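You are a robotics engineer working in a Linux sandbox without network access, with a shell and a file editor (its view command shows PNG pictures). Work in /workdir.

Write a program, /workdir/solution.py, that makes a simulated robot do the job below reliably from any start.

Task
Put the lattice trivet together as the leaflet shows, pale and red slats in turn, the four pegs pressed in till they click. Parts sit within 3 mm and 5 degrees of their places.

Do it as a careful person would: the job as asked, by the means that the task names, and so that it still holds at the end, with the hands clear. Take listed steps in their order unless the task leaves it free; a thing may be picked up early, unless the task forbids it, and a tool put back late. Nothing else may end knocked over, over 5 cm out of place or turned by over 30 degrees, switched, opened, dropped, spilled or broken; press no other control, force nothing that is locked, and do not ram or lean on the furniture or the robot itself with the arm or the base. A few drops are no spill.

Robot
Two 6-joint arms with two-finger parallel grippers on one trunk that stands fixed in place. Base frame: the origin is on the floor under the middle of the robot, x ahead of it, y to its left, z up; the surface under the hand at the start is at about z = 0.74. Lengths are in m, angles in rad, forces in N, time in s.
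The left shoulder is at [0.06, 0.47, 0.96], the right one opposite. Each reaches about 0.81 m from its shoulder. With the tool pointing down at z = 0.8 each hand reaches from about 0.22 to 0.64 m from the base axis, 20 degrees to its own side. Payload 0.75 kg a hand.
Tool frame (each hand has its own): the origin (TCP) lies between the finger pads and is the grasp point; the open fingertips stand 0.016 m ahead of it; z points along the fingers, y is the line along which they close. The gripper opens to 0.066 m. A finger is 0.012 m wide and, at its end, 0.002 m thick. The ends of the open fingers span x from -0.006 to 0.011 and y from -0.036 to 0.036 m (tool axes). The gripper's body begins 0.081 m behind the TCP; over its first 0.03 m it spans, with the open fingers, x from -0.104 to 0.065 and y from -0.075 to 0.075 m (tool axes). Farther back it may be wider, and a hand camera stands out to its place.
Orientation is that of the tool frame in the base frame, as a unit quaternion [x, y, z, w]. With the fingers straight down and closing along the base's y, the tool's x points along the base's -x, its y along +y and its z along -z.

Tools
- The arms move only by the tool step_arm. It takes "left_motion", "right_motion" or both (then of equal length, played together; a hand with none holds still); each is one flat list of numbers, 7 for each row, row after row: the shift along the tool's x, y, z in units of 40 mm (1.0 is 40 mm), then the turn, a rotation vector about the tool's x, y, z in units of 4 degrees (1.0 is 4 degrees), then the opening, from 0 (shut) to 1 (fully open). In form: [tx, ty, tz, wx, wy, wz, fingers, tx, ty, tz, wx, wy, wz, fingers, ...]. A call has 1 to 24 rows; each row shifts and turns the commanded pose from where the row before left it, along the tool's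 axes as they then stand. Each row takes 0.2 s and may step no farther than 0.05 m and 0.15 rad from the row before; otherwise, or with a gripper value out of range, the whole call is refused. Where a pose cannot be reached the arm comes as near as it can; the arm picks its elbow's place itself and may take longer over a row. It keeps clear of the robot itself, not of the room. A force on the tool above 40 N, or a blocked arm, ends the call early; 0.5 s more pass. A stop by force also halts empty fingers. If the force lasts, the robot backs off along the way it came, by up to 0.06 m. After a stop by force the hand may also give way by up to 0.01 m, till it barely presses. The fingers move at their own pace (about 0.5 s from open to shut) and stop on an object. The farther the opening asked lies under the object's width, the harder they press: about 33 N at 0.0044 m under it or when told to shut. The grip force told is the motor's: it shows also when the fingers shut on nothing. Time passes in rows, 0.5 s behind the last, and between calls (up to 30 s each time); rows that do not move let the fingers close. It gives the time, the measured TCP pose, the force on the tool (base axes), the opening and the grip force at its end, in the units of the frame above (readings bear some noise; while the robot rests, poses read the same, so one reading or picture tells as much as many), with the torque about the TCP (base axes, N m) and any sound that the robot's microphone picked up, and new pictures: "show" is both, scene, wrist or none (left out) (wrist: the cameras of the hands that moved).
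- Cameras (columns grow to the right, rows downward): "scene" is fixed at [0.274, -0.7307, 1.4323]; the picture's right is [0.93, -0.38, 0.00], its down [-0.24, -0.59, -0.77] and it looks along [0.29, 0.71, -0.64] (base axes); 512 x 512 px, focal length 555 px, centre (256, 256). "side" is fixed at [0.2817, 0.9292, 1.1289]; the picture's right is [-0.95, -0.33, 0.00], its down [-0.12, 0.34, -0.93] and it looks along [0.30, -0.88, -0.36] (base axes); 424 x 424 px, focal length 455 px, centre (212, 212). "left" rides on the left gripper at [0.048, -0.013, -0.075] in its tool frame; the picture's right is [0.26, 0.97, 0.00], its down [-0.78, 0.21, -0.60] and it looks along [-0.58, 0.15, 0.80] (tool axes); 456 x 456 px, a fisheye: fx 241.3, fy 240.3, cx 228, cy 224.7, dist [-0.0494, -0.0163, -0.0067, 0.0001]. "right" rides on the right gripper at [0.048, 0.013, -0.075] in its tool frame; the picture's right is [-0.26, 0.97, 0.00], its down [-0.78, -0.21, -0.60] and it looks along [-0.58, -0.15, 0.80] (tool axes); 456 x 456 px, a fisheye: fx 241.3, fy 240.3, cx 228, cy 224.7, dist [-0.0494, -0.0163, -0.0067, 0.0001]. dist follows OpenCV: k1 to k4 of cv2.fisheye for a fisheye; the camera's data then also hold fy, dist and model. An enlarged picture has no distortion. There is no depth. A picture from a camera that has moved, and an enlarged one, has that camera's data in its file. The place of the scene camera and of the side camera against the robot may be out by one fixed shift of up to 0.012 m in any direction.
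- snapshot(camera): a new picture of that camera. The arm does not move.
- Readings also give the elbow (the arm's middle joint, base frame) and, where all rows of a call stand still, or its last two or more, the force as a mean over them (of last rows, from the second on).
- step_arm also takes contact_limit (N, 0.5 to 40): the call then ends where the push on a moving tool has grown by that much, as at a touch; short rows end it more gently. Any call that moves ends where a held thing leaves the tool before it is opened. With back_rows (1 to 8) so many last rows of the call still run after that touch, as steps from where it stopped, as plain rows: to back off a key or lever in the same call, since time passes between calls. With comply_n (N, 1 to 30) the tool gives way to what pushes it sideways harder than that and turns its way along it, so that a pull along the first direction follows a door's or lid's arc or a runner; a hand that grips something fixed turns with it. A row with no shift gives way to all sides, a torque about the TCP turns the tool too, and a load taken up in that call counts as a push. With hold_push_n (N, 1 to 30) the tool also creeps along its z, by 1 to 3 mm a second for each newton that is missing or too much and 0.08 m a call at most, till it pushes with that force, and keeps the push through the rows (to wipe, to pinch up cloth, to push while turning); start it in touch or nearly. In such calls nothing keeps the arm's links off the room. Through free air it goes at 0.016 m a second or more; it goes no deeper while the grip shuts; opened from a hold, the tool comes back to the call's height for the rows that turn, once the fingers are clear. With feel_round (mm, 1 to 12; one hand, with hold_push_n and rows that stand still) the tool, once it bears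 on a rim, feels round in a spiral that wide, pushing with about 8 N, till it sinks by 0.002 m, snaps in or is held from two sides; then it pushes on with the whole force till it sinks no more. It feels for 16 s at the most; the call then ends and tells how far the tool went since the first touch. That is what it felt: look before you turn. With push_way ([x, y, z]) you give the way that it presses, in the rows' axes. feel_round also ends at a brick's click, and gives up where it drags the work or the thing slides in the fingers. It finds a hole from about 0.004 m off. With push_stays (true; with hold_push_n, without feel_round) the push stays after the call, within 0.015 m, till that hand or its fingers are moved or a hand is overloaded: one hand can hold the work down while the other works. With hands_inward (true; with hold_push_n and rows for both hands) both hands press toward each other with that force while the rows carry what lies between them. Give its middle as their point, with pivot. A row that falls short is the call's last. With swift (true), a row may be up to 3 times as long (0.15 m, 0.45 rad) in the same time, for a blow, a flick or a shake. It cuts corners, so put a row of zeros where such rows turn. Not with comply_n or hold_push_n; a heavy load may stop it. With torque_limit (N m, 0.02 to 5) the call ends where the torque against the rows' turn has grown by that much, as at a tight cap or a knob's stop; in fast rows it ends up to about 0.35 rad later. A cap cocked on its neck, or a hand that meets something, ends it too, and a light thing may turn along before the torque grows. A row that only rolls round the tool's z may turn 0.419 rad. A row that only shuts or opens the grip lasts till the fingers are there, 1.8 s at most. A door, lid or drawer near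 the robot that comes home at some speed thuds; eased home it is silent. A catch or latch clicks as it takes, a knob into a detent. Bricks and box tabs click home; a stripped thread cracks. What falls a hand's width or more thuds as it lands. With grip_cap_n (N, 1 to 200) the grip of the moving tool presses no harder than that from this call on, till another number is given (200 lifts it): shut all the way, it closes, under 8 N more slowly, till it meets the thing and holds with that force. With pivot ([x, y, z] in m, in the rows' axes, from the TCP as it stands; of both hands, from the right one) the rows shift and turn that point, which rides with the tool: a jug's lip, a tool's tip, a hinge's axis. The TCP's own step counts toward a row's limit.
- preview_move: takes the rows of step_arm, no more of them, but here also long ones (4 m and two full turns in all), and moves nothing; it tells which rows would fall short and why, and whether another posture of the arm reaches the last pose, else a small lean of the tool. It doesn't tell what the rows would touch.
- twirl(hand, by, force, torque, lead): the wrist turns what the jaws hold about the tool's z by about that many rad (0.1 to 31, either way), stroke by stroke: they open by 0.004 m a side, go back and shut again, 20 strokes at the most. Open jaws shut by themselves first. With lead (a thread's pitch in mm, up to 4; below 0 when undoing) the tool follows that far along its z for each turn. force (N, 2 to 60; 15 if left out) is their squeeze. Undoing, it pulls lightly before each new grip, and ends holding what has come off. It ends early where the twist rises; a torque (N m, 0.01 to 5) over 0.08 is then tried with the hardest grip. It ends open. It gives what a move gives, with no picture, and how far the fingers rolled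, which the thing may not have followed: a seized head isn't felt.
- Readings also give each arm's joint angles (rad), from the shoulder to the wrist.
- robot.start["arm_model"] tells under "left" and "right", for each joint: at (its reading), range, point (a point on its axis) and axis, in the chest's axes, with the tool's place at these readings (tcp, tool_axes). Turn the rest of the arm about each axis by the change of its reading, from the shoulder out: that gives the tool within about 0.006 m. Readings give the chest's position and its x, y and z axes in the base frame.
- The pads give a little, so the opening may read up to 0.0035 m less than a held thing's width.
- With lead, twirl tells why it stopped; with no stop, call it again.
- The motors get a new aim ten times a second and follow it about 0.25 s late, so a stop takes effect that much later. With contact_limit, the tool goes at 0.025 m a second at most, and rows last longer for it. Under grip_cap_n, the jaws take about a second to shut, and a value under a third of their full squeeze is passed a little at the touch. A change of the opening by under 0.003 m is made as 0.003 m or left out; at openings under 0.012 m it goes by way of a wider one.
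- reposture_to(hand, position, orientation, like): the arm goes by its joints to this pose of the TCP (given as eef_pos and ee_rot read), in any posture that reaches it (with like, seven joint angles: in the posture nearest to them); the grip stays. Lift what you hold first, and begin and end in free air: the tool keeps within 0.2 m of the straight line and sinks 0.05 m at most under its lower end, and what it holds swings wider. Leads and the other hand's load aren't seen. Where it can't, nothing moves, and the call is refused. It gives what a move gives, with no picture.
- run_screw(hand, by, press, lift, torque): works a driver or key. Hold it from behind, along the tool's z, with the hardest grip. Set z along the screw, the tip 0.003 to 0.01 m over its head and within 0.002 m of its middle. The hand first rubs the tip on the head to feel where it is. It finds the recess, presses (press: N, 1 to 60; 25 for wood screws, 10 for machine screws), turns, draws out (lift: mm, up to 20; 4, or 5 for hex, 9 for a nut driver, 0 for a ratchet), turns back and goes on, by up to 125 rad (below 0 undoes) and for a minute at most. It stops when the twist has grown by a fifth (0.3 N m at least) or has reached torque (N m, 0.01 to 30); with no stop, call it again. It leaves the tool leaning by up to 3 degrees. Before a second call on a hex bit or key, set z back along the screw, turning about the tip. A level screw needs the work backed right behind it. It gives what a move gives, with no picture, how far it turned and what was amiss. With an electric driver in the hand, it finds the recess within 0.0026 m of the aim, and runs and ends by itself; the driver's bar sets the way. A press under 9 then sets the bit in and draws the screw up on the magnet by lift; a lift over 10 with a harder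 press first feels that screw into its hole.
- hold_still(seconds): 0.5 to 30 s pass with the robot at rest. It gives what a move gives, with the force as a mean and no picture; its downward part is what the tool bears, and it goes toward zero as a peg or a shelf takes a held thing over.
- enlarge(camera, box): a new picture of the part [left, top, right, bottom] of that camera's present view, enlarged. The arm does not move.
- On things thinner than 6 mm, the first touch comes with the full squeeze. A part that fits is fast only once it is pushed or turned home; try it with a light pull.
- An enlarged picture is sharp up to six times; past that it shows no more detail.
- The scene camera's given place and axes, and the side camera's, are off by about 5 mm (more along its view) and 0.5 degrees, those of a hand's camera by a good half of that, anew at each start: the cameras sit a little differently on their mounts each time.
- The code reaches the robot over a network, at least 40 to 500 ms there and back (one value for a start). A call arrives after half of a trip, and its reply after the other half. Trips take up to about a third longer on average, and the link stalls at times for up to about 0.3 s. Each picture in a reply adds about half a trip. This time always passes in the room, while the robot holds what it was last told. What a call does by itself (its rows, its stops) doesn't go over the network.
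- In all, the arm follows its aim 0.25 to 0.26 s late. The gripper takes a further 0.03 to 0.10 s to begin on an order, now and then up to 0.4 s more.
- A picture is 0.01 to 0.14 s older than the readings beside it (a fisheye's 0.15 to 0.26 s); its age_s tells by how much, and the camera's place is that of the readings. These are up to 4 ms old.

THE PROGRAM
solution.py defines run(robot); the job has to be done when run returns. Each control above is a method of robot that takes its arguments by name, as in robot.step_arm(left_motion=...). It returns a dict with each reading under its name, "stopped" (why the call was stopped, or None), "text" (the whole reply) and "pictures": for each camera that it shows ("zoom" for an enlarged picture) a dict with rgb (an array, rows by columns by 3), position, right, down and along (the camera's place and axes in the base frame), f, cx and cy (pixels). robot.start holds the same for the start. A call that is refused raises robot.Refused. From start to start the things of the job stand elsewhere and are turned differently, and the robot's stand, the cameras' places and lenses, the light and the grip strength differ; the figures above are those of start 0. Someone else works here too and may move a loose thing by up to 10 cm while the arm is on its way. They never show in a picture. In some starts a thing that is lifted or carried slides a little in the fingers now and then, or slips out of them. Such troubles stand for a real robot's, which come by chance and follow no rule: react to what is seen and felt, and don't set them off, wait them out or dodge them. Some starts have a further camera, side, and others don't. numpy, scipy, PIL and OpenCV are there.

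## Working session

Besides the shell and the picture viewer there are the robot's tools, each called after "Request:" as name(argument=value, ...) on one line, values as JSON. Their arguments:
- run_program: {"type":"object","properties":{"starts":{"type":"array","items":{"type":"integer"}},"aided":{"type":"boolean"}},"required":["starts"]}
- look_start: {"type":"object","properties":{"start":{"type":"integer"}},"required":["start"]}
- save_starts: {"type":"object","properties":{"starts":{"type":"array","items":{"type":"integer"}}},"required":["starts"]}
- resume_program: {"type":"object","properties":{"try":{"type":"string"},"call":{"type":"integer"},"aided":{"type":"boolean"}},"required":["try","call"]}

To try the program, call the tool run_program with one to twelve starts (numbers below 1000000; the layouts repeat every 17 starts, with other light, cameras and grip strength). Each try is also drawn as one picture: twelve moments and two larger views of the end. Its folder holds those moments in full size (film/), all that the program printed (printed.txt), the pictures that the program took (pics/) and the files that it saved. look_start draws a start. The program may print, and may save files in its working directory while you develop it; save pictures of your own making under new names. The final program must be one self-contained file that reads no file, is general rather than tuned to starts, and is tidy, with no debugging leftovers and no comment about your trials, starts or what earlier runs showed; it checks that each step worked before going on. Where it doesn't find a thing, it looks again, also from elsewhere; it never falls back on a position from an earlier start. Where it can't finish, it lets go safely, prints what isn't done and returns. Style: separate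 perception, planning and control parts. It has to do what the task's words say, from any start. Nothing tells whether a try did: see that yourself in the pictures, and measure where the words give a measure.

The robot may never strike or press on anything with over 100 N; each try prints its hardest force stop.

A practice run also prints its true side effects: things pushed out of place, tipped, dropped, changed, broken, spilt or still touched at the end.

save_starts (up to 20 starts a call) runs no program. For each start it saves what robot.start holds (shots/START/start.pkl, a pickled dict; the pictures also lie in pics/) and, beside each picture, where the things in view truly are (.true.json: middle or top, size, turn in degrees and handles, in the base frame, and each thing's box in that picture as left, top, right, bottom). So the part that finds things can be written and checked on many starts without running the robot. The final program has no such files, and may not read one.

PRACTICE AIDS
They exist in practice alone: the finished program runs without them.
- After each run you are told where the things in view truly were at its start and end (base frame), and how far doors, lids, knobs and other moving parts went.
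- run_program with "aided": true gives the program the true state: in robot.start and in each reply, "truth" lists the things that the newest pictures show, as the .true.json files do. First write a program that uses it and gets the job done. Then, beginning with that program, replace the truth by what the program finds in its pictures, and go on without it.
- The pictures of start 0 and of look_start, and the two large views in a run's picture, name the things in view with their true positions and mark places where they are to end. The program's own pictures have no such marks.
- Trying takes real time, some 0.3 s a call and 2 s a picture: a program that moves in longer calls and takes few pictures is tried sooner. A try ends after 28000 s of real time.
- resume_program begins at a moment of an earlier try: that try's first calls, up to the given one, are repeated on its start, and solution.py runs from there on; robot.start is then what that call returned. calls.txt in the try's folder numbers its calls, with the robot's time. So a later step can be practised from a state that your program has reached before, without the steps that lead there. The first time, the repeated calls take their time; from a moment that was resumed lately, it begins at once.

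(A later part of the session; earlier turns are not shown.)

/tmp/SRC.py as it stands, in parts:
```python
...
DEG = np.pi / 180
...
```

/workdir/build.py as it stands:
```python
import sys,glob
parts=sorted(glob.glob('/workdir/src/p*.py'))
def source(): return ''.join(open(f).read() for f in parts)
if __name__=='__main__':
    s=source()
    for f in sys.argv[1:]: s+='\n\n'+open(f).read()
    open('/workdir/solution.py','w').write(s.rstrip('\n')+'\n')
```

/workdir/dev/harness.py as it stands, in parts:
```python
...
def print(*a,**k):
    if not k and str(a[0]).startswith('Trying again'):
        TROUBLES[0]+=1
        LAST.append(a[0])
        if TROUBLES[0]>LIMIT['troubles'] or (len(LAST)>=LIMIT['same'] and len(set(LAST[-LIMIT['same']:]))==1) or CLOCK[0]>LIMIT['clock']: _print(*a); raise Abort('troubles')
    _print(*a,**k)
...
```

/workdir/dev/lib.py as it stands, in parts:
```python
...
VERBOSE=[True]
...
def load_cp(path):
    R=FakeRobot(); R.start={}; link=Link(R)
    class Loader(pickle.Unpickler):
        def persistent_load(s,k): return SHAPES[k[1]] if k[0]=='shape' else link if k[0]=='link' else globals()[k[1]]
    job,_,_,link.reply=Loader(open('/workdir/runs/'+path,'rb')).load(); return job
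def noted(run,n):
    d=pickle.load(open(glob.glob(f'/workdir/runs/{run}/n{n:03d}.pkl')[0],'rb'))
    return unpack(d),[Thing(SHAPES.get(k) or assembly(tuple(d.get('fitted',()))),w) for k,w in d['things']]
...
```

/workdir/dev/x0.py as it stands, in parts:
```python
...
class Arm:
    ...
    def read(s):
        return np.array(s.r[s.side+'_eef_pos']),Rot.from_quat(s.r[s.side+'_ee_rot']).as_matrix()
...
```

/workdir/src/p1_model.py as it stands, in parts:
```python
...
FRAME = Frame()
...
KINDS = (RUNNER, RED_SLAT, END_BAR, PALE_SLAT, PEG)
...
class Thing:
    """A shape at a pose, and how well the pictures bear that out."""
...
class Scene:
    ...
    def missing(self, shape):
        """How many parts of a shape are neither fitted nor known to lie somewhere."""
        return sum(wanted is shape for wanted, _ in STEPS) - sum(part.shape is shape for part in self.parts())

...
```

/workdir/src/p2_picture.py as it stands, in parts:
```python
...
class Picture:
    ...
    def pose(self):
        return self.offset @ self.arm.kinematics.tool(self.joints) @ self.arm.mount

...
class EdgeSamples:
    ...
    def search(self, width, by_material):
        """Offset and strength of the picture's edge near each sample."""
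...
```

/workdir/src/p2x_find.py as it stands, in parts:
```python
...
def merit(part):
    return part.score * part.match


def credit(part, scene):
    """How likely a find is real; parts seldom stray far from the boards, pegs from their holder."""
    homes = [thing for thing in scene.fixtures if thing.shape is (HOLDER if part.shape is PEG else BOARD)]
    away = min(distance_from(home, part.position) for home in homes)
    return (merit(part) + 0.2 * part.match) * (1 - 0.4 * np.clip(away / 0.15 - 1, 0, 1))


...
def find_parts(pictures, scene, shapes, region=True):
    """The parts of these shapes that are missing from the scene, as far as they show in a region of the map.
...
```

```bash
cd /workdir/dev; grep -n "survey" ../runs/047_start10[0-9]/notes.txt ../runs/047_start11*/notes.txt | head -30; grep -h -m1 "found" ../runs/047_start10[0-5]/notes.txt | cut -c1-600; ls ../runs/047_start100 | head -30; cat harness.py; cat t74.py
```

```text
../runs/047_start100/notes.txt:3:#82 [n013] survey
../runs/047_start100/notes.txt:476:#730 [n168] survey
../runs/047_start101/notes.txt:3:#79 [n013] survey
../runs/047_start102/notes.txt:3:#76 [n013] survey
../runs/047_start103/notes.txt:3:#78 [n013] survey
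../runs/047_start104/notes.txt:3:#79 [n013] survey
../runs/047_start104/notes.txt:405:#628 [n140] survey
../runs/047_start104/notes.txt:434:#688 [n158] survey
../runs/047_start105/notes.txt:4:#82 [n014] survey
../runs/047_start105/notes.txt:921:#1337 [n284] survey
../runs/047_start105/notes.txt:958:#1419 [n307] survey
../runs/047_start106/notes.txt:3:#79 [n013] survey
../runs/047_start107/notes.txt:3:#77 [n013] survey
../runs/047_start107/notes.txt:19:#135 [n032] survey
../runs/047_start108/notes.txt:3:#79 [n013] survey
../runs/047_start109/notes.txt:3:#80 [n013] survey
../runs/047_start110/notes.txt:3:#76 [n013] survey
../runs/047_start111/notes.txt:4:#82 [n014] survey
../runs/047_start111/notes.txt:18:#138 [n031] survey
../runs/047_start111/notes.txt:208:#457 [n104] survey
../runs/047_start111/notes.txt:244:#549 [n131] survey
../runs/047_start111/notes.txt:278:#645 [n155] survey
../runs/047_start111/notes.txt:305:#734 [n180] survey
../runs/047_start111/notes.txt:350:#846 [n206] survey
#82  found [('run', 584, 249, 760, 0, 0.69), ('run', 584, 293, 759, 0, 0.6), ('run', 585, 205, 758, 0, 0.52), ('red', 620, -355, 763, 1, 0.71), ('red', 651, -293, 763, 1, 0.51), ('end', 599, 344, 756, 0, 0.66), ('end', 763, -331, 755, 1, 0.65), ('pal', 517, -319, 761, 0, 0.79), ('pal', 559, -293, 763, 0, 0.7), ('pal', 400, -332, 751, 178, 0.49), ('peg', 392, 347, 749, 78, 0.48), ('peg', 569, 399, 782, 78, 0.42), ('peg', 716, 393, 754, 78, 0.35), ('peg', 680, 453, 749, 80, 0.36)]
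#79  found [('run', 535, 240, 760, 0, 0.73), ('run', 535, 284, 759, 0, 0.65), ('run', 438, 146, 745, 89, 0.63), ('red', 546, -302, 760, 2, 0.8), ('red', 594, -302, 760, 1, 0.65), ('end', 695, -323, 754, 1, 0.65), ('end', 550, 334, 754, 1, 0.66), ('pal', 456, -301, 763, 1, 0.79), ('pal', 409, -301, 763, 4, 0.78), ('pal', 510, -375, 761, 1, 0.73), ('peg', 695, 314, 759, 79, 0.64), ('peg', 542, 434, 749, 78, 0.38), ('peg', 382, 315, 750, 77, 0.34), ('peg', 681, 432, 754, 77, 0.28)]
#76  found [('run', 521, 257, 759, 0, 0.7), ('run', 533, 290, 759, 0, 0.63), ('run', 533, 202, 760, 0, 0.61), ('red', 548, -294, 763, 1, 0.73), ('red', 611, -306, 764, 0, 0.56), ('end', 547, 340, 755, 0, 0.7), ('end', 654, -289, 756, 4, 0.56), ('pal', 502, -296, 763, 0, 0.73), ('pal', 410, -300, 764, 2, 0.67), ('pal', 727, -317, 745, 91, 0.56), ('peg', 402, 429, 746, 80, 0.58), ('peg', 661, 436, 747, 173, 0.46), ('peg', 723, 420, 745, 77, 0.42)]
#78  found [('run', 538, 198, 760, 0, 0.68), ('run', 538, 242, 759, 0, 0.65), ('run', 538, 286, 759, 1, 0.61), ('red', 536, -292, 762, 0, 0.65), ('red', 581, -297, 762, 0, 0.59), ('end', 553, 336, 754, 1, 0.79), ('end', 653, -326, 755, 2, 0.73), ('pal', 443, -284, 761, 0, 0.7), ('pal', 483, -353, 761, 2, 0.58), ('pal', 399, -279, 764, 0, 0.54), ('peg', 713, 372, 759, 78, 0.69), ('peg', 523, 393, 781, 3, 0.63), ('peg', 409, 389, 758, 78, 0.53), ('peg', 548, 439, 748, 78, 0.33)]
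#79  found [('run', 561, 296, 761, 0, 0.7), ('run', 540, 331, 760, 0, 0.64), ('run', 485, 231, 759, 0, 0.52), ('red', 534, -238, 764, 2, 0.51), ('red', 575, -197, 764, 1, 0.43), ('end', 624, 382, 756, 1, 0.72), ('end', 697, -292, 757, 7, 0.51), ('pal', 487, -227, 764, 3, 0.69), ('pal', 442, -239, 764, 0, 0.64), ('pal', 378, -265, 763, 2, 0.63), ('peg', 451, 364, 760, 78, 0.7), ('peg', 525, 437, 784, 0, 0.65), ('peg', 770, 442, 749, 80, 0.6), ('peg', 677, 442, 757, 78, 0.42)]
#82  found [('run', 530, 240, 758, 0, 0.63), ('run', 531, 284, 758, 0, 0.62), ('run', 421, 198, 759, 0, 0.59), ('red', 695, -265, 762, 1, 0.65), ('red', 405, -160, 744, 90, 0.59), ('end', 705, -332, 754, 0, 0.65), ('end', 548, 334, 755, 1, 0.65), ('pal', 508, -298, 762, 1, 0.68), ('pal', 578, -397, 761, 1, 0.59), ('peg', 368, 381, 749, 102, 0.65), ('peg', 521, 391, 782, 2, 0.53), ('peg', 643, 433, 749, 94, 0.43)]
calls.txt
cp_117.pkl
cp_153.pkl
cp_160.pkl
cp_194.pkl
cp_201.pkl
cp_237.pkl
cp_244.pkl
cp_272.pkl
cp_279.pkl
cp_309.pkl
cp_316.pkl
cp_369.pkl
cp_377.pkl
cp_407.pkl
cp_414.pkl
cp_439.pkl
cp_446.pkl
cp_466.pkl
cp_472.pkl
cp_493.pkl
cp_499.pkl
cp_545.pkl
cp_561.pkl
cp_568.pkl
cp_616.pkl
cp_630.pkl
cp_637.pkl
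cp_653.pkl
cp_663.pkl
import pickle,sys,time,os,traceback,io
np.set_printoptions(precision=1,suppress=True,linewidth=250)
TEXTS=open('texts.txt','a'); NOTES=open('notes.txt','a'); COUNT=[0]; SHOTS=[0]; CLOCK=[0]
def draw(p,things,scale=1,around=()):
    im=cv2.resize(p.rgb,None,fx=scale,fy=scale,interpolation=cv2.INTER_CUBIC).copy()
    for t in things:
        e=EdgeSamples(p,t.shape,t.pose,around)
        for (u,v),pol in zip(e.pixels*scale,e.polarity): im[max(0,int(v-.5)):int(v+1.5),max(0,int(u-.5)):int(u+1.5)]=(0,160,255) if pol else (0,255,0)
    return im
def pack(p): return dict(side=p.arm.side,joints=p.joints,data=dict(p.data,rgb=cv2.imencode('.png',p.rgb)[1]),kin=p.arm.kinematics.__dict__,mount=p.arm.mount,gap=p.arm.gap,colour=p.arm.table_colour)
def note(*a,picture=None,things=(),pictures=()):
    tag=''
    for p in ([picture] if picture is not None else pictures):
        SHOTS[0]+=1; tag=f'[n{SHOTS[0]:03d}]'
        pickle.dump(dict(pack(p),things=[(t.shape.name,t.pose) for t in things],fitted=sorted(JOB[0].scene.fitted)),open(f'n{SHOTS[0]:03d}.pkl','wb'))
    print(f'#{COUNT[0]}',tag,*[f'{x:.3f}' if isinstance(x,float) else x for x in a],file=NOTES,flush=True)
_call=Link.call
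def _counted(self,control,**kw):
    try: r=_call(self,control,**kw)
    finally: COUNT[0]+=1
    CLOCK[0]=r['clock']
    extra=[l for l in r['text'].split('\n') if not l.startswith(('left','right','chest','clock','taken')) and 'stops so far' not in l and 'times; it has an f' not in l and l.strip()]
    if extra: note('   reply',[l.replace('; the commanded pose now lies on the row\'s line, as far along as the tool got','').replace('the force on the tool changed by as much as was asked','touch') for l in extra])
    if not COUNT[0]%50: print(list(r),r['text'],file=TEXTS,flush=True)
    return r
Link.call=_counted
SHAPES={s.name:s for s in (FRAME,RUNNER,PALE_SLAT,RED_SLAT,END_BAR,PEG,BOARD,HOLDER,LEAFLET)}
JOB=[None]
class Saver(pickle.Pickler):
    def persistent_id(s,o):
        if isinstance(o,Shape) and SHAPES.get(o.name) is o: return ('shape',o.name)
        if isinstance(o,Link): return ('link',)
        if isinstance(o,type) and globals().get(o.__name__) is o and o.__module__ in(__name__,'<run_path>'): return ('class',o.__name__)
    def reducer_override(s,o):
        if type(o).__name__ in('Job','Worker','Scene','Arm','Thing','Kinematics','Lens','Sighting','Shape'): return object.__new__,(type(o),),o.__dict__
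        return NotImplemented
LIMIT={'troubles':12,'clock':3800,'same':5}; TROUBLES=[0]; LAST=[]
class Abort(Exception): pass
_print=print
def print(*a,**k):
    if not k and str(a[0]).startswith('Trying again'):
        TROUBLES[0]+=1
        LAST.append(a[0])
        if TROUBLES[0]>LIMIT['troubles'] or (len(LAST)>=LIMIT['same'] and len(set(LAST[-LIMIT['same']:]))==1) or CLOCK[0]>LIMIT['clock']: _print(*a); raise Abort('troubles')
    _print(*a,**k)
_run0=run
def run(robot):
    try: _run0(robot)
    except Abort as e: _print('ABORT',e)
    _print(f'clock {CLOCK[0]:.0f} calls {COUNT[0]} cpu {time.process_time():.0f}')
def checkpoint(job,name):
    if CLOCK[0]>LIMIT['clock']: raise Abort('clock')
    with open(f'cp_{COUNT[0]}.pkl','wb') as f: Saver(f).dump((job,COUNT[0],SHOTS[0],{k:v for k,v in job.worker.link.reply.items() if k!='pictures'}))
    note('== checkpoint',name,f'clock {CLOCK[0]:.0f} cpu {time.process_time():.0f}')
def restore(robot,path):
    link=Link(robot)
    class Loader(pickle.Unpickler):
        def persistent_load(s,k): return SHAPES[k[1]] if k[0]=='shape' else link if k[0]=='link' else globals()[k[1]]
    job,COUNT[0],SHOTS[0],reply=Loader(open(path,'rb')).load(); link.reply={**reply,**link.reply}; JOB[0]=job; return job
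_init=Job.__init__
def _remember(self,robot): _init(self,robot); JOB[0]=self
Job.__init__=_remember
def resume_from(path):
    def init(self,robot):
        _init(self,robot) if 'left' in robot.start.get('pictures',{}) and 'right' in robot.start['pictures'] else None
        self.__dict__.update(restore(robot,'/workdir/runs/'+path).__dict__); JOB[0]=self
        for a in self.arms: a.reset_trim(); a.aim=a.joints
    Job.__init__=init; Job.get_ready=lambda self:None
from lib import *
VERBOSE[0]=False
import re
for run in sys.argv[1:]:
    N=open(f'/workdir/runs/{run}/notes.txt').read().split('\n')
    for i,l in enumerate(N):
        m=re.match(r'#(\d+)  == checkpoint \[(.*)\]',l)
        if not m: continue
        nxt=[]
        for x in N[i+1:]:
            if '== checkpoint' in x: break
            nxt.append(x)
        pk=[x for x in nxt if ' PICK ' in x]; ho=[x for x in nxt if ' handover ' in x]
        if not pk or not ho: continue
        job=load_cp(f'{run}/cp_{m[1]}.pkl'); steps=job.next_steps()
        t=time.time(); pick=plan_pick(job.arms,job.scene,steps,job.failed_picks); t1=time.time()-t
        if not pick: print(run,m[1],'no pick'); continue
        onward=fitting_costs(job.arms,job.scene,steps); taker=job.arms[pick.arm is job.arms[0]]
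        c,give,take,w=plan_handover(pick.arm,taker,pick.load,pick.width,job.scene,onward)
        print(run,m[1],pick.part.shape.name,pick.arm.side,round(pick.cost,1),'direct',round(onward[pick.arm][pick.kind],1),'ho',round(c,1),w,round(t1,1),'| old',pk[0].split(']')[1].split()[0],[h.split('handover')[1] for h in ho],flush=True)
```

```bash
cd /workdir/dev; cat > t80.py <<'EOF'
from lib import *
VERBOSE[0]=False
import re,copy
def cps(run): return sorted(int(f.split('_')[-1][:-4]) for f in glob.glob('/workdir/runs/'+run+'/cp_*'))
for s in sys.argv[1:]:
    run='047_start'+s
    N=open(f'/workdir/runs/{run}/notes.txt').read().split('\n')
    last=int(re.search(r'\[n(\d+)\] survey',next(l for l in N if '] survey' in l))[1])
    first=max(int(m[1]) for l in N[:next(i for i,l in enumerate(N) if '] survey' in l)] for m in [re.search(r'\[n(\d+)\]',l)] if m)+1
    pics=[noted(run,n)[0] for n in range(first,last+1)]
    job=load_cp(f'{run}/cp_{cps(run)[0]}.pkl'); sc=job.scene; sc.loose=[]
    fr=noted(run,last+1)[1]
    if fr: sc.frame=Thing(FRAME,fr[0].pose)
    t=time.time(); found,h=find_parts(pics,sc,KINDS)
    print(s,round(time.time()-t),'s\n new',[(f.shape.name[:3], *(f.position * 1000).astype(int).tolist(), int(np.arccos(f.pose[2, 2]) / DEG), round(float(merit(f)), 2)) for f in found])
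    print(' old',next(l for l in N if ' found ' in l).split('found ')[1])
    print(' hunches',[(f.shape.name[:3], *(f.position * 1000).astype(int).tolist(), round(float(merit(f)), 2), round(float(credit(f,sc)),2)) for f in h if sc.missing(f.shape)>sum(x.shape is f.shape for x in found)][:8],flush=True)
EOF
(OMP_NUM_THREADS=1 timeout 280 python3 t80.py 100 102 104 > /tmp/a.txt 2>&1 &) ; OMP_NUM_THREADS=1 timeout 280 python3 t80.py 101 105 107 > /tmp/b.txt 2>&1; sleep 5; cat /tmp/a.txt /tmp/b.txt
```

```text
100 72 s
 new [('run', 584, 249, 760, 0, 0.69), ('run', 584, 293, 759, 0, 0.6), ('run', 585, 205, 758, 0, 0.52), ('red', 620, -355, 763, 1, 0.71), ('red', 651, -293, 763, 1, 0.51), ('end', 599, 344, 756, 0, 0.66), ('end', 763, -331, 755, 1, 0.65), ('pal', 517, -319, 761, 0, 0.79), ('pal', 559, -293, 763, 0, 0.7), ('pal', 400, -332, 751, 178, 0.49), ('peg', 392, 347, 749, 78, 0.48), ('peg', 569, 399, 782, 78, 0.42), ('peg', 716, 393, 754, 78, 0.35), ('peg', 680, 453, 749, 80, 0.36)]
 old [('run', 584, 249, 760, 0, 0.69), ('run', 584, 293, 759, 0, 0.6), ('run', 585, 205, 758, 0, 0.52), ('red', 620, -355, 763, 1, 0.71), ('red', 651, -293, 763, 1, 0.51), ('end', 599, 344, 756, 0, 0.66), ('end', 763, -331, 755, 1, 0.65), ('pal', 517, -319, 761, 0, 0.79), ('pal', 559, -293, 763, 0, 0.7), ('pal', 400, -332, 751, 178, 0.49), ('peg', 392, 347, 749, 78, 0.48), ('peg', 569, 399, 782, 78, 0.42), ('peg', 716, 393, 754, 78, 0.35), ('peg', 680, 453, 749, 80, 0.36)]
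 hunches []
102 57 s
 new [('run', 521, 257, 759, 0, 0.7), ('run', 533, 290, 759, 0, 0.63), ('run', 533, 202, 760, 0, 0.61), ('red', 548, -294, 763, 1, 0.73), ('red', 611, -306, 764, 0, 0.56), ('end', 547, 340, 755, 0, 0.7), ('end', 654, -289, 756, 4, 0.56), ('pal', 502, -296, 763, 0, 0.73), ('pal', 410, -300, 764, 2, 0.67), ('pal', 727, -317, 745, 91, 0.56), ('peg', 402, 429, 746, 80, 0.58), ('peg', 661, 436, 747, 173, 0.46), ('peg', 723, 420, 745, 77, 0.42)]
 old [('run', 521, 257, 759, 0, 0.7), ('run', 533, 290, 759, 0, 0.63), ('run', 533, 202, 760, 0, 0.61), ('red', 548, -294, 763, 1, 0.73), ('red', 611, -306, 764, 0, 0.56), ('end', 547, 340, 755, 0, 0.7), ('end', 654, -289, 756, 4, 0.56), ('pal', 502, -296, 763, 0, 0.73), ('pal', 410, -300, 764, 2, 0.67), ('pal', 727, -317, 745, 91, 0.56), ('peg', 402, 429, 746, 80, 0.58), ('peg', 661, 436, 747, 173, 0.46), ('peg', 723, 420, 745, 77, 0.42)]
 hunches [('peg', 517, 397, 772, 0.05, 0.16), ('peg', 646, 5, 760, 0.16, 0.16), ('peg', 425, 415, 793, 0.02, 0.13), ('peg', 635, 48, 761, 0.08, 0.11)]
104 77 s
 new [('run', 561, 296, 761, 0, 0.7), ('run', 540, 331, 760, 0, 0.64), ('run', 485, 231, 759, 0, 0.52), ('red', 534, -238, 764, 2, 0.51), ('red', 575, -197, 764, 1, 0.43), ('end', 624, 382, 756, 1, 0.72), ('end', 697, -292, 757, 7, 0.51), ('pal', 487, -227, 764, 3, 0.69), ('pal', 442, -239, 764, 0, 0.64), ('pal', 378, -265, 763, 2, 0.63), ('peg', 451, 364, 760, 78, 0.7), ('peg', 525, 437, 784, 0, 0.65), ('peg', 770, 442, 749, 80, 0.6), ('peg', 677, 442, 757, 78, 0.42)]
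 old [('run', 561, 296, 761, 0, 0.7), ('run', 540, 331, 760, 0, 0.64), ('run', 485, 231, 759, 0, 0.52), ('red', 534, -238, 764, 2, 0.51), ('red', 575, -197, 764, 1, 0.43), ('end', 624, 382, 756, 1, 0.72), ('end', 697, -292, 757, 7, 0.51), ('pal', 487, -227, 764, 3, 0.69), ('pal', 442, -239, 764, 0, 0.64), ('pal', 378, -265, 763, 2, 0.63), ('peg', 451, 364, 760, 78, 0.7), ('peg', 525, 437, 784, 0, 0.65), ('peg', 770, 442, 749, 80, 0.6), ('peg', 677, 442, 757, 78, 0.42)]
 hunches []
101 58 s
 new [('run', 535, 240, 760, 0, 0.73), ('run', 535, 284, 759, 0, 0.65), ('run', 438, 146, 745, 89, 0.63), ('red', 546, -302, 760, 2, 0.8), ('red', 594, -302, 760, 1, 0.65), ('end', 695, -323, 754, 1, 0.65), ('end', 550, 334, 754, 1, 0.66), ('pal', 456, -301, 763, 1, 0.79), ('pal', 409, -301, 763, 4, 0.78), ('pal', 510, -375, 761, 1, 0.73), ('peg', 695, 314, 759, 79, 0.64), ('peg', 542, 434, 749, 78, 0.38), ('peg', 382, 315, 750, 77, 0.34), ('peg', 681, 432, 754, 77, 0.28)]
 old [('run', 535, 240, 760, 0, 0.73), ('run', 535, 284, 759, 0, 0.65), ('run', 438, 146, 745, 89, 0.63), ('red', 546, -302, 760, 2, 0.8), ('red', 594, -302, 760, 1, 0.65), ('end', 695, -323, 754, 1, 0.65), ('end', 550, 334, 754, 1, 0.66), ('pal', 456, -301, 763, 1, 0.79), ('pal', 409, -301, 763, 4, 0.78), ('pal', 510, -375, 761, 1, 0.73), ('peg', 695, 314, 759, 79, 0.64), ('peg', 542, 434, 749, 78, 0.38), ('peg', 382, 315, 750, 77, 0.34), ('peg', 681, 432, 754, 77, 0.28)]
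 hunches []
105 80 s
 new [('run', 530, 240, 758, 0, 0.63), ('run', 531, 284, 758, 0, 0.62), ('run', 421, 198, 759, 0, 0.59), ('red', 695, -265, 762, 1, 0.65), ('red', 405, -160, 744, 90, 0.59), ('end', 705, -332, 754, 0, 0.65), ('end', 548, 334, 755, 1, 0.65), ('pal', 508, -298, 762, 1, 0.68), ('pal', 578, -397, 761, 1, 0.59), ('peg', 368, 381, 749, 102, 0.65), ('peg', 521, 391, 782, 2, 0.53), ('peg', 643, 433, 749, 94, 0.43)]
 old [('run', 530, 240, 758, 0, 0.63), ('run', 531, 284, 758, 0, 0.62), ('run', 421, 198, 759, 0, 0.59), ('red', 695, -265, 762, 1, 0.65), ('red', 405, -160, 744, 90, 0.59), ('end', 705, -332, 754, 0, 0.65), ('end', 548, 334, 755, 1, 0.65), ('pal', 508, -298, 762, 1, 0.68), ('pal', 578, -397, 761, 1, 0.59), ('peg', 368, 381, 749, 102, 0.65), ('peg', 521, 391, 782, 2, 0.53), ('peg', 643, 433, 749, 94, 0.43)]
 hunches [('pal', 731, -70, 751, 0.38, 0.48), ('pal', 378, -303, 753, 0.31, 0.41), ('pal', 587, 389, 773, 0.16, 0.25), ('pal', 419, 310, 753, 0.05, 0.14), ('pal', 595, 25, 767, 0.03, 0.11), ('pal', 541, 98, 773, 0.04, 0.1), ('pal', 413, -250, 752, 0.02, 0.09), ('pal', 548, -42, 765, 0.01, 0.07)]
107 102 s
 new [('run', 537, 190, 762, 0, 0.6), ('run', 536, 146, 763, 0, 0.57), ('run', 603, 235, 762, 0, 0.55), ('red', 549, -351, 761, 0, 0.64), ('end', 553, 283, 757, 0, 0.54), ('end', 718, -348, 752, 7, 0.49), ('pal', 456, -351, 762, 0, 0.64), ('pal', 410, -350, 764, 3, 0.58), ('peg', 522, 341, 783, 3, 0.73), ('peg', 373, 284, 751, 79, 0.56), ('peg', 543, 426, 749, 80, 0.38), ('peg', 692, 385, 748, 179, 0.27)]
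 old [('run', 537, 190, 762, 0, 0.6), ('run', 536, 146, 763, 0, 0.57), ('run', 603, 235, 762, 0, 0.55), ('red', 549, -351, 761, 0, 0.64), ('end', 553, 283, 757, 0, 0.54), ('end', 718, -348, 752, 7, 0.49), ('pal', 456, -351, 762, 0, 0.64), ('pal', 410, -350, 764, 3, 0.58), ('peg', 522, 341, 783, 3, 0.73), ('peg', 373, 284, 751, 79, 0.56), ('peg', 543, 426, 749, 80, 0.38), ('peg', 692, 385, 748, 179, 0.27)]
 hunches [('red', 600, -329, 763, 0.36, 0.47), ('red', 370, -18, 741, 0.0, 0.08), ('red', 508, -135, 776, 0.0, 0.08), ('red', 475, -119, 759, 0.0, 0.07), ('red', 411, -106, 766, 0.0, 0.06), ('pal', 595, 332, 791, 0.09, 0.16), ('pal', 472, 45, 780, 0.04, 0.13), ('pal', 536, 31, 778, 0.06, 0.13)]
```

```bash
cd /workdir; for s in 106 108 102 100; do echo == $s; grep -n "TROUBLE" runs/047_start$s/notes.txt | cut -c1-150; done; cat src/p4_plan.py | head -330
```

```text
== 106
112:#235  TROUBLE the runner is not where it was 
120:#245  TROUBLE the runner is not where it was 
504:#725  TROUBLE the fingers missed their hold 
548:#791  TROUBLE the end bar has been moved 
565:#819  TROUBLE the end bar does not lie in its place 
== 108
284:#441  TROUBLE the red slat lies the other way up 
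392:#589  TROUBLE the end bar does not go into its place 
== 102
224:#381  TROUBLE no way to hand the pale slat over 
== 100
445:#647  TROUBLE there is no room for the fingers at the peg 
455:#657  TROUBLE the peg is not where it was 
469:#675  TROUBLE the peg sits askew in the fingers 
# =============================================================================
# Planning: clearance, routes and views
# =============================================================================

EASY_STRETCH, FULL_STRETCH = 0.555, 0.594
DOWN = spin(Y, np.pi)


@functools.lru_cache(None)
def hand_at(millimetres):
    return Hand(millimetres * MM)


def hand_for(gap):
    return hand_at(round(gap / MM))


def hand_clearance(tools, gap, things, **options):
    hand = hand_for(gap)
    return clearance(apply(tools, hand.points), things, hand.margins, **options)


def strain(arm, tools):
    """How hard it is for the arm to take up tool poses; infinite where it can't."""
    costs = np.full(tools.shape[:-2], np.inf)
    able = arm.kinematics.reaches(tools, FULL_STRETCH)
    joints = arm.kinematics.joints(tools[able])
    room = np.minimum(joints - JOINT_LOW, JOINT_HIGH - joints).min(-1)
    stretch = (arm.kinematics.stretch(tools[able]) - EASY_STRETCH) / (FULL_STRETCH - EASY_STRETCH)
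    costs[able] = 2 * np.maximum(stretch, 0) ** 2 + 4 * np.maximum(0.25 - room, 0) + 0.1 * np.abs(joints[:, 3])
    return costs


def plan_route(arm, goal, things):
    """Joint postures that lead to a goal with the hand and its load clear of the things."""
    start, best = arm.joints, (-np.inf, None)
    for lift in (0, 0.1, 0.2, 0.35, 0.5):
        raised = np.array([0, -lift, 0, 0, 0, 0])
        path = np.array([start, start + raised, goal + raised, goal])
        tools = arm.kinematics.tool(np.vstack([np.linspace(a, b, n) for a, b, n in zip(path, path[1:], (5, 40, 5))]))
        room = hand_clearance(tools, arm.gap, things)
        if arm.load:
            room = np.minimum(room, clearance(apply(tools @ arm.load.pose, arm.load.shape.points), things))
        spare = (room - min(0.018, room[0] - MM, room[-1] - MM)).min()
        best = max(best, (spare, path[1:] if lift else path[-1:]), key=lambda option: option[0])
        if spare >= 0:
            break
    if best[0] < -0.01:
        raise Trouble("no free way for the arm")
    return best[1]


def plan_view(arm, points, things, distance, side=Z, screens=()):
    """Joints from which the hand camera sees the points past the screens, as nearly as it can from one side."""
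    centre = points.mean(0)
    yaw, lean, heading, aim = combinations(np.arange(18) * 20, (0, 15, 30, 45), np.arange(8) * 45, (5, 20, 35))
    turns = spin(Z, heading * DEG) @ spin(Y, lean * DEG) @ spin(Z, yaw * DEG) @ DOWN
    tools = shift(centre) @ turns @ shift(-arm.mount[:3, 3] - distance * turn(np.outer(-aim * DEG, Y)) @ Z)
    costs = strain(arm, tools)
    tools, costs = tools[costs < 2], costs[costs < 2]
    cameras, joints = tools @ arm.mount, arm.kinematics.joints(tools)
    free = arm.lens.open_pixels(arm.mount, FULL_OPENING, 6).astype(np.uint8)
    if len(tools):
        hidden = 1 - sample(free, arm.lens.project(apply(inverse(cameras), points)), cv2.INTER_NEAREST).mean(1)
        askew = np.arccos(np.clip(unit(cameras[:, :3, 3] - centre) @ side, -1, 1))
        for screen in screens:
            back, grown = inverse(screen.pose), screen.shape.boxes + np.array([[-0.004], [0.004]])
            hidden += first_hit(apply(back, centre[None])[0], apply(back, cameras[:, :3, 3]), grown) < 1
        costs = 0.3 * costs + 4 * hidden + askew + 0.03 * np.abs(joints - arm.joints).sum(1)
    for batch in np.array_split(np.argsort(costs), 10):
        clear = batch[hand_clearance(tools[batch], FULL_OPENING, things) >= 0.02]
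        if len(clear):
            return joints[clear[0]]
    return None


def view_side(bearing, slant):
    """The direction from what is looked at to the camera."""
    return turn(bearing * Z) @ turn(slant * Y) @ Z


def rest_posture(arm):
    sign = arm.kinematics.sign
    return arm.kinematics.joints(flat_pose(0.34, -sign * 0.54, 1.0, -sign * 0.25) @ DOWN)


# =============================================================================
# Planning: grasps
# =============================================================================

LENGTHWISE_COST, LENGTHWISE_WIDTH = 3.0, 0.029


class Grasps:
    """Tool poses in a shape's frame, the widths between the pads, and how poor each grasp is."""

    def __init__(self, families):
        self.poses = np.vstack([family[0] for family in families])
        self.widths, self.costs = [np.hstack([np.broadcast_to(family[i], len(family[0])) for family in families])
                                   for i in (1, 2)]


def pinch(lean, behind):
    """The tool pointing down at a lean, with the origin this far behind its fingertips."""
    return spin(Y, lean) @ DOWN @ shift(np.multiply.outer(behind, Z) - FINGERTIP)


def pinch_top(offset, top, depth, lean):
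    """The tool leaning along x, with its lowest corner this deep under the top."""
    height = top - depth + 0.006 * np.cos(lean) + FINGERTIP_HALF_WIDTH * np.abs(np.sin(lean))
    return flat_pose(offset, 0, height, 0) @ pinch(lean, 0.006)


def peg_grasps():
    """Across the head or the shaft; or from end to end where it lies."""
    lean, behind, on_shaft = combinations(np.arange(-180, 180, 6) * DEG, np.array([3, 5, 7]) * MM, (0, 1))
    poses = flat_pose(0, 0, -0.020 * on_shaft, 0) @ pinch(lean, behind)
    sound = (on_shaft == 0) | (np.abs(lean) > 55 * DEG)
    across = poses[sound], np.where(on_shaft, 0.008, 0.018)[sound], (150 * (0.007 - behind) + 0.3 * on_shaft)[sound]
    way, lean = combinations((-1, 1), np.arange(-54, 55, 12) * DEG)
    poses = shift(-0.013 * Z) @ spin(Y, -PEG_LYING) @ spin(Z, way * np.pi / 2) @ pinch(lean, 0 * lean)
    return [across, (poses, PEG.size[2], LENGTHWISE_COST)]


def bar_grasps(shape):
    """Across a bar from any of its faces."""
    face, lean, offset = combinations(np.arange(2 if shape is END_BAR else 4), np.arange(-48, 49, 6) * DEG, shape.teeth)
    height, width = shape.size[2 - face % 2], shape.size[1 + face % 2]
    poses = spin(X, face * np.pi / 2) @ pinch_top(offset, height / 2, np.minimum(height - 0.0025, 0.013), lean)
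    return [(poses, width, 1.2 * lean ** 2 + 5 * (offset / shape.size[0]) ** 2)]


def tooth_grasps(shape):
    """With the fingertips in two notches of a bar that lies on its side."""
    tooth, lean, flip = combinations(shape.teeth[1:-1], np.arange(0, 43, 6) * DEG, (0, np.pi))
    poses = pinch_top(0, 0.006, 0.009, lean) @ shift(FINGERTIP) @ spin(Z, flip) @ shift(-FINGERTIP)
    fingers = apply(poses, finger_corners(0, np.linspace(0.016, 0, 9)).reshape(-1, 3))
    inmost = np.where(fingers[..., 2] < 0.007, fingers[..., 0], np.inf).min(1)
    lying = pose(np.c_[shape.way * Z, shape.way * X, Y], np.outer(tooth, X))
    poses = lying @ shift(np.outer(shape.notch_floor + MM - inmost, X)) @ poses
    return [(poses, shape.tooth_width, LENGTHWISE_COST + 1.2 * lean ** 2 + 5 * np.abs(tooth))]


@functools.lru_cache(None)
def grasps_of(shape):
    if shape is PEG:
        return Grasps(peg_grasps())
    return Grasps(bar_grasps(shape) + ([] if shape is END_BAR else tooth_grasps(shape)))


def grasp_costs(arm, tools, widths, things, play, tight_cost=np.inf):
    """The cost of tool poses at which the fingers stand this far open on each side; tight ones may brush things."""
    costs = np.where(tools[..., 2, 2] < -0.45, strain(arm, tools), np.inf)
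    for width in np.unique(widths):
        able = np.isfinite(costs) & (widths == width)
        room = hand_clearance(tools[able], width + 2 * play, things, enough=0.005)
        costs[able] += np.select([room > 0.001, room > -0.001], [100 * (0.005 - room), tight_cost - 500 * room], np.inf)
    return costs


# =============================================================================
# Planning: from where a part lies to its place
# =============================================================================

PICK_PLAY, RELEASE_PLAY, HANDOVER_PLAY = 0.003, 0.002, 0.006
HANDOVER_COST, SLIDE_COST, TIGHT_COST, SET_DOWN_COST = 2.5, 2.5, 6.0, 9.0
STANDING_BONUS = 2.0
MEETING_SPOT, MEETING_FLOOR = np.array([0.36, 0, 0.92]), 0.815


def release_place(scene, step):
    """Where the hand lets go of a step's part: pegs are pressed the last of their way."""
    shape, place = STEPS[step]
    return scene.frame.pose @ shift(0.009 * Z * (shape is PEG)) @ place


def fitting_options(arm, scene, steps, poses, widths):
    """For each step and way round: the part's pose, and the cost of each grasp there."""
    places = np.array([release_place(scene, step) @ STEPS[step][0].symmetries for step in steps])
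    costs = grasp_costs(arm, places[:, :, None] @ poses, widths, scene.things(), RELEASE_PLAY)
    return places, costs + hides_tip(arm, poses) * (STEPS[steps[0]][0] is PEG)


def fitting_costs(arms, scene, steps):
    """For each arm, the cost of fitting the part of one of these steps with each grasp."""
    grasps = grasps_of(STEPS[steps[0]][0])
    return {arm: fitting_options(arm, scene, steps, grasps.poses, grasps.widths)[1].min((0, 1)) for arm in arms}


def plan_fitting(arm, scene, steps):
    """The cost, the step and the pose for the part in the hand."""
    places, costs = fitting_options(arm, scene, steps, inverse(arm.load.pose)[None], arm.gap)
    best = np.unravel_index(np.argmin(costs), costs.shape)[:2]
    return costs.min(), steps[best[0]], places[best]


class Entry:
    """How a held runner or slat is worked down into a place. Lengths are in mm: along it, across it and up.

    A runner goes in with its near end first, is drawn back against that slot's end, and then lowers its far end.
    """

    RUNNER_PITCH, NEAR_END_IN = 2.2 * DEG, 17.5
    ZIGZAG = np.array([(0, 0), (1, 1), (-1, -1), (1, -1), (-1, 1), (0, 0)])
    ROUND = np.array([(0, 1), (0, -1), (1, 0), (0.7, 0.7), (-0.7, 0.7), (-1, 0), (-0.7, -0.7), (0.7, -0.7), (0, 0)])

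    def __init__(self, arm, place):
        self.runner = arm.load.shape is RUNNER
        self.basis = place @ spin(Z, np.pi * ((inverse(place) @ shift(arm.kinematics.shoulder))[0, 3] > 0))
        self.grasp = inverse(self.basis) @ place @ inverse(arm.load.pose)
        self.top = 29 if self.runner else 20

    def height(self, tool):
        return (inverse(self.basis) @ tool @ inverse(self.grasp))[2, 3] / MM

    def tools(self, offsets, heights):
        along, across = np.transpose(offsets) * MM
        heights = np.broadcast_to(heights, along.shape)
        places = flat_pose(along, across, heights * MM, 0)
        if self.runner and heights[0] > self.NEAR_END_IN:
            places = shift(2.5 * MM * X) @ places
        elif self.runner:
            places = flat_pose(along / 2 - 3 * MM, across / 2, heights * MM, across / RUNNER.size[0])
        return self.basis @ places @ spin(Y, -self.RUNNER_PITCH * self.runner * np.clip(heights / 10, 0, 1)) @ self.grasp

    def above(self, rise):
        return self.tools([(0, 0)], self.top + rise)[0]

    def descent(self, height):
        """Tool poses that go on down from a height."""
        floor = 14 if self.runner and height > self.NEAR_END_IN else -2
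        return self.tools(self.ZIGZAG * self.runner, np.linspace(height, max(height - 7, floor), len(self.ZIGZAG)))

    def shake(self, height, sway):
        """Tool poses that move the part about where it hangs."""
        return self.tools(sway * self.ROUND, height)


def plan_probes(scene, step):
    """Where to feel for a peg's hole around its place; a bar with one peg in it only swings about that."""
    if scene.pegs_in(BAR_OF[step]):
        return np.outer([0, 2.6, -2.6, 5.2, -5.2, 1.3, -1.3], scene.frame.pose[:3, 0]) * MM
    return np.vstack([0 * X, turn(np.outer([0, 2, 4, 1, 3, 5], 60 * DEG * Z)) @ X * 2.8 * MM])


def hides_tip(arm, grasps):
    """Whether a peg's head hides its tip from the camera of the hand that holds it."""
    eyes = (grasps @ arm.mount)[..., :3, 3]
    return norm(eyes[..., :2]) < 0.52 * eyes[..., 2]


def plan_lookouts(helper, arm, spot, things):
    """Postures in which a helper sees what an arm holds over a spot; two for a peg whose tip that arm can't see."""
    home, across = unit((helper.kinematics.shoulder - spot) * [1, 1, 0]), unit(arm.tool[:3, 1] * [1, 1, 0])
    blind = arm.load.shape is PEG and hides_tip(arm, inverse(arm.load.pose))
    region, postures = square(spot, max(0.05, 0.4 * arm.load.shape.size[0])), []
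    for side in turn(np.outer([-0.7, 0.7], Z)) @ home if blind else [across * np.sign(across @ home)]:
        views = (plan_view(helper, region, things + arm.bulk, distance, unit(side + 0.6 * Z), arm.bulk[:2])
                 for distance in (0.26, 0.36, 0.46))
        postures += itertools.islice((joints for joints in views if joints is not None), 1)
    return postures


def plan_upright(tool, peg, tips):
    """Tool poses that stand a peg, now at a pose in the tool at another, upright with its tip at these spots."""
    tilt = np.cross(peg[:3, 2], Z)
    return shift(tips) @ pose(turn(tilt * (norm(tilt) > 1.5 * DEG))) @ shift(-tip_of(peg)) @ tool


def plan_touch(arms, spots, things):
    """The arm, and its poses in which the shut fingertips lie on these spots in turn; or None."""
    heading, lean, roll = combinations(np.arange(24) * 15 * DEG, np.arange(0, 56, 5) * DEG, np.arange(12) * 30 * DEG)
    touches = spin(Z, heading) @ spin(Y, lean) @ DOWN @ spin(Z, roll) @ shift(-FINGERTIP)
    tips = apply(touches, finger_corners(0, FINGERTIP[2:]).reshape(-1, 3))
    tools = shift(spots[:, None] - np.outer(tips[..., 2].min(1), Z)) @ touches
    options = []
    for arm in arms:
        costs = strain(arm, tools).max(0) + 2 * lean ** 2 + 0.02 * np.abs(arm.kinematics.joints(tools[0]) - arm.joints).sum(1)
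        best = np.argsort(costs)[:600]
        clear = np.minimum(*[hand_clearance(shift(rise * Z) @ tools[:, best], gap, things).min(0)
                             for rise, gap in ((0, 0), (0.04, FULL_OPENING))]) > 0.004
        options += [(costs[i], arm, tools[:, i]) for i in best[clear][:1] if np.isfinite(costs[i])]
    return min(options, key=lambda option: option[0])[1:] if options else None


def plan_press(arms, scene, step):
    """The arm, and the pose in the frame's frame, in which its shut fingertips lie on a seated peg."""
    top = apply(scene.frame.pose @ STEPS[step][1], np.array([PEG.bounds[1, 2] * Z]))
    touch = plan_touch(arms, top, [thing for thing in scene.things() if norm(thing.position - top[0]) > 0.02])
    if not touch:
        raise Trouble("no way to press the peg")
    return touch[0], inverse(scene.frame.pose) @ touch[1][0]


def stays_high(tools):
    """Whether the hand's body keeps well over the trivet at tool poses, and when drawn back from them."""
    corners = np.vstack([box_points(box, 1) for box in Hand.BODY])
    lowest = (tools[..., 2, :3] @ corners.T).min(-1) + tools[..., 2, 3]
    return lowest - 0.06 * np.maximum(tools[..., 2, 2], 0) > MEETING_FLOOR


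def meeting_tools(arm):
    """Poses in which an arm can hold a part out to the other one."""
    heading, lean, roll = combinations(np.arange(-60, 61, 20), np.arange(15, 91, 15), np.arange(18) * 20)
    turns = spin(Z, (heading + 90 * arm.kinematics.sign) * DEG) @ spin(Y, -lean * DEG) @ DOWN @ spin(Z, roll * DEG)
    tools = np.vstack([shift(MEETING_SPOT + rise * Z) @ turns for rise in (-0.03, 0.04)])
    costs = strain(arm, tools) + 3 * (tools[:, 2, 3] - MEETING_SPOT[2])
    able = (costs < 0.6) & stays_high(tools)
    return tools[able], costs[able]


def plan_handover(giver, taker, load, width, scene, onward, twice=True):
    """The cost from here on, the giver's pose, and the taker's grasp and its width."""
    shape, grasps = load.shape, grasps_of(load.shape)
    takes = (shape.symmetries[::1 + (shape is PEG), None] @ grasps.poses).reshape(-1, 4, 4)
    kinds = np.arange(len(takes)) % len(grasps.poses)
    later = np.minimum(onward[taker], onward[giver].min() + HANDOVER_COST if twice else np.inf)
    costs = (grasps.costs + later)[kinds]
    costs[((load.pose @ takes)[:, 2, 2] > 0.3) | (np.maximum(width, grasps.widths[kinds]) > LENGTHWISE_WIDTH)] = np.inf
    for gap in np.unique(grasps.widths):
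        able = np.isfinite(costs) & (grasps.widths[kinds] == gap)
        room = hand_clearance(load.pose @ takes[able], gap + 2 * HANDOVER_PLAY, [Thing(hand_for(width + 0.01), pose())],
                              enough=0.012, floor=-np.inf)
        costs[able] += np.where(room > 0.003, 60 * (0.012 - room), np.inf)
    best = np.argsort(costs)[:min(150, np.isfinite(costs).sum())]
    gives, efforts = meeting_tools(giver)
    things = scene.things()
    clear = np.minimum(hand_clearance(gives, width, things), clearance(apply(gives @ load.pose, shape.points), things))
    gives, efforts = gives[clear > 0.018], efforts[clear > 0.018]
    tools = (gives @ load.pose)[:, None] @ takes[best]
```

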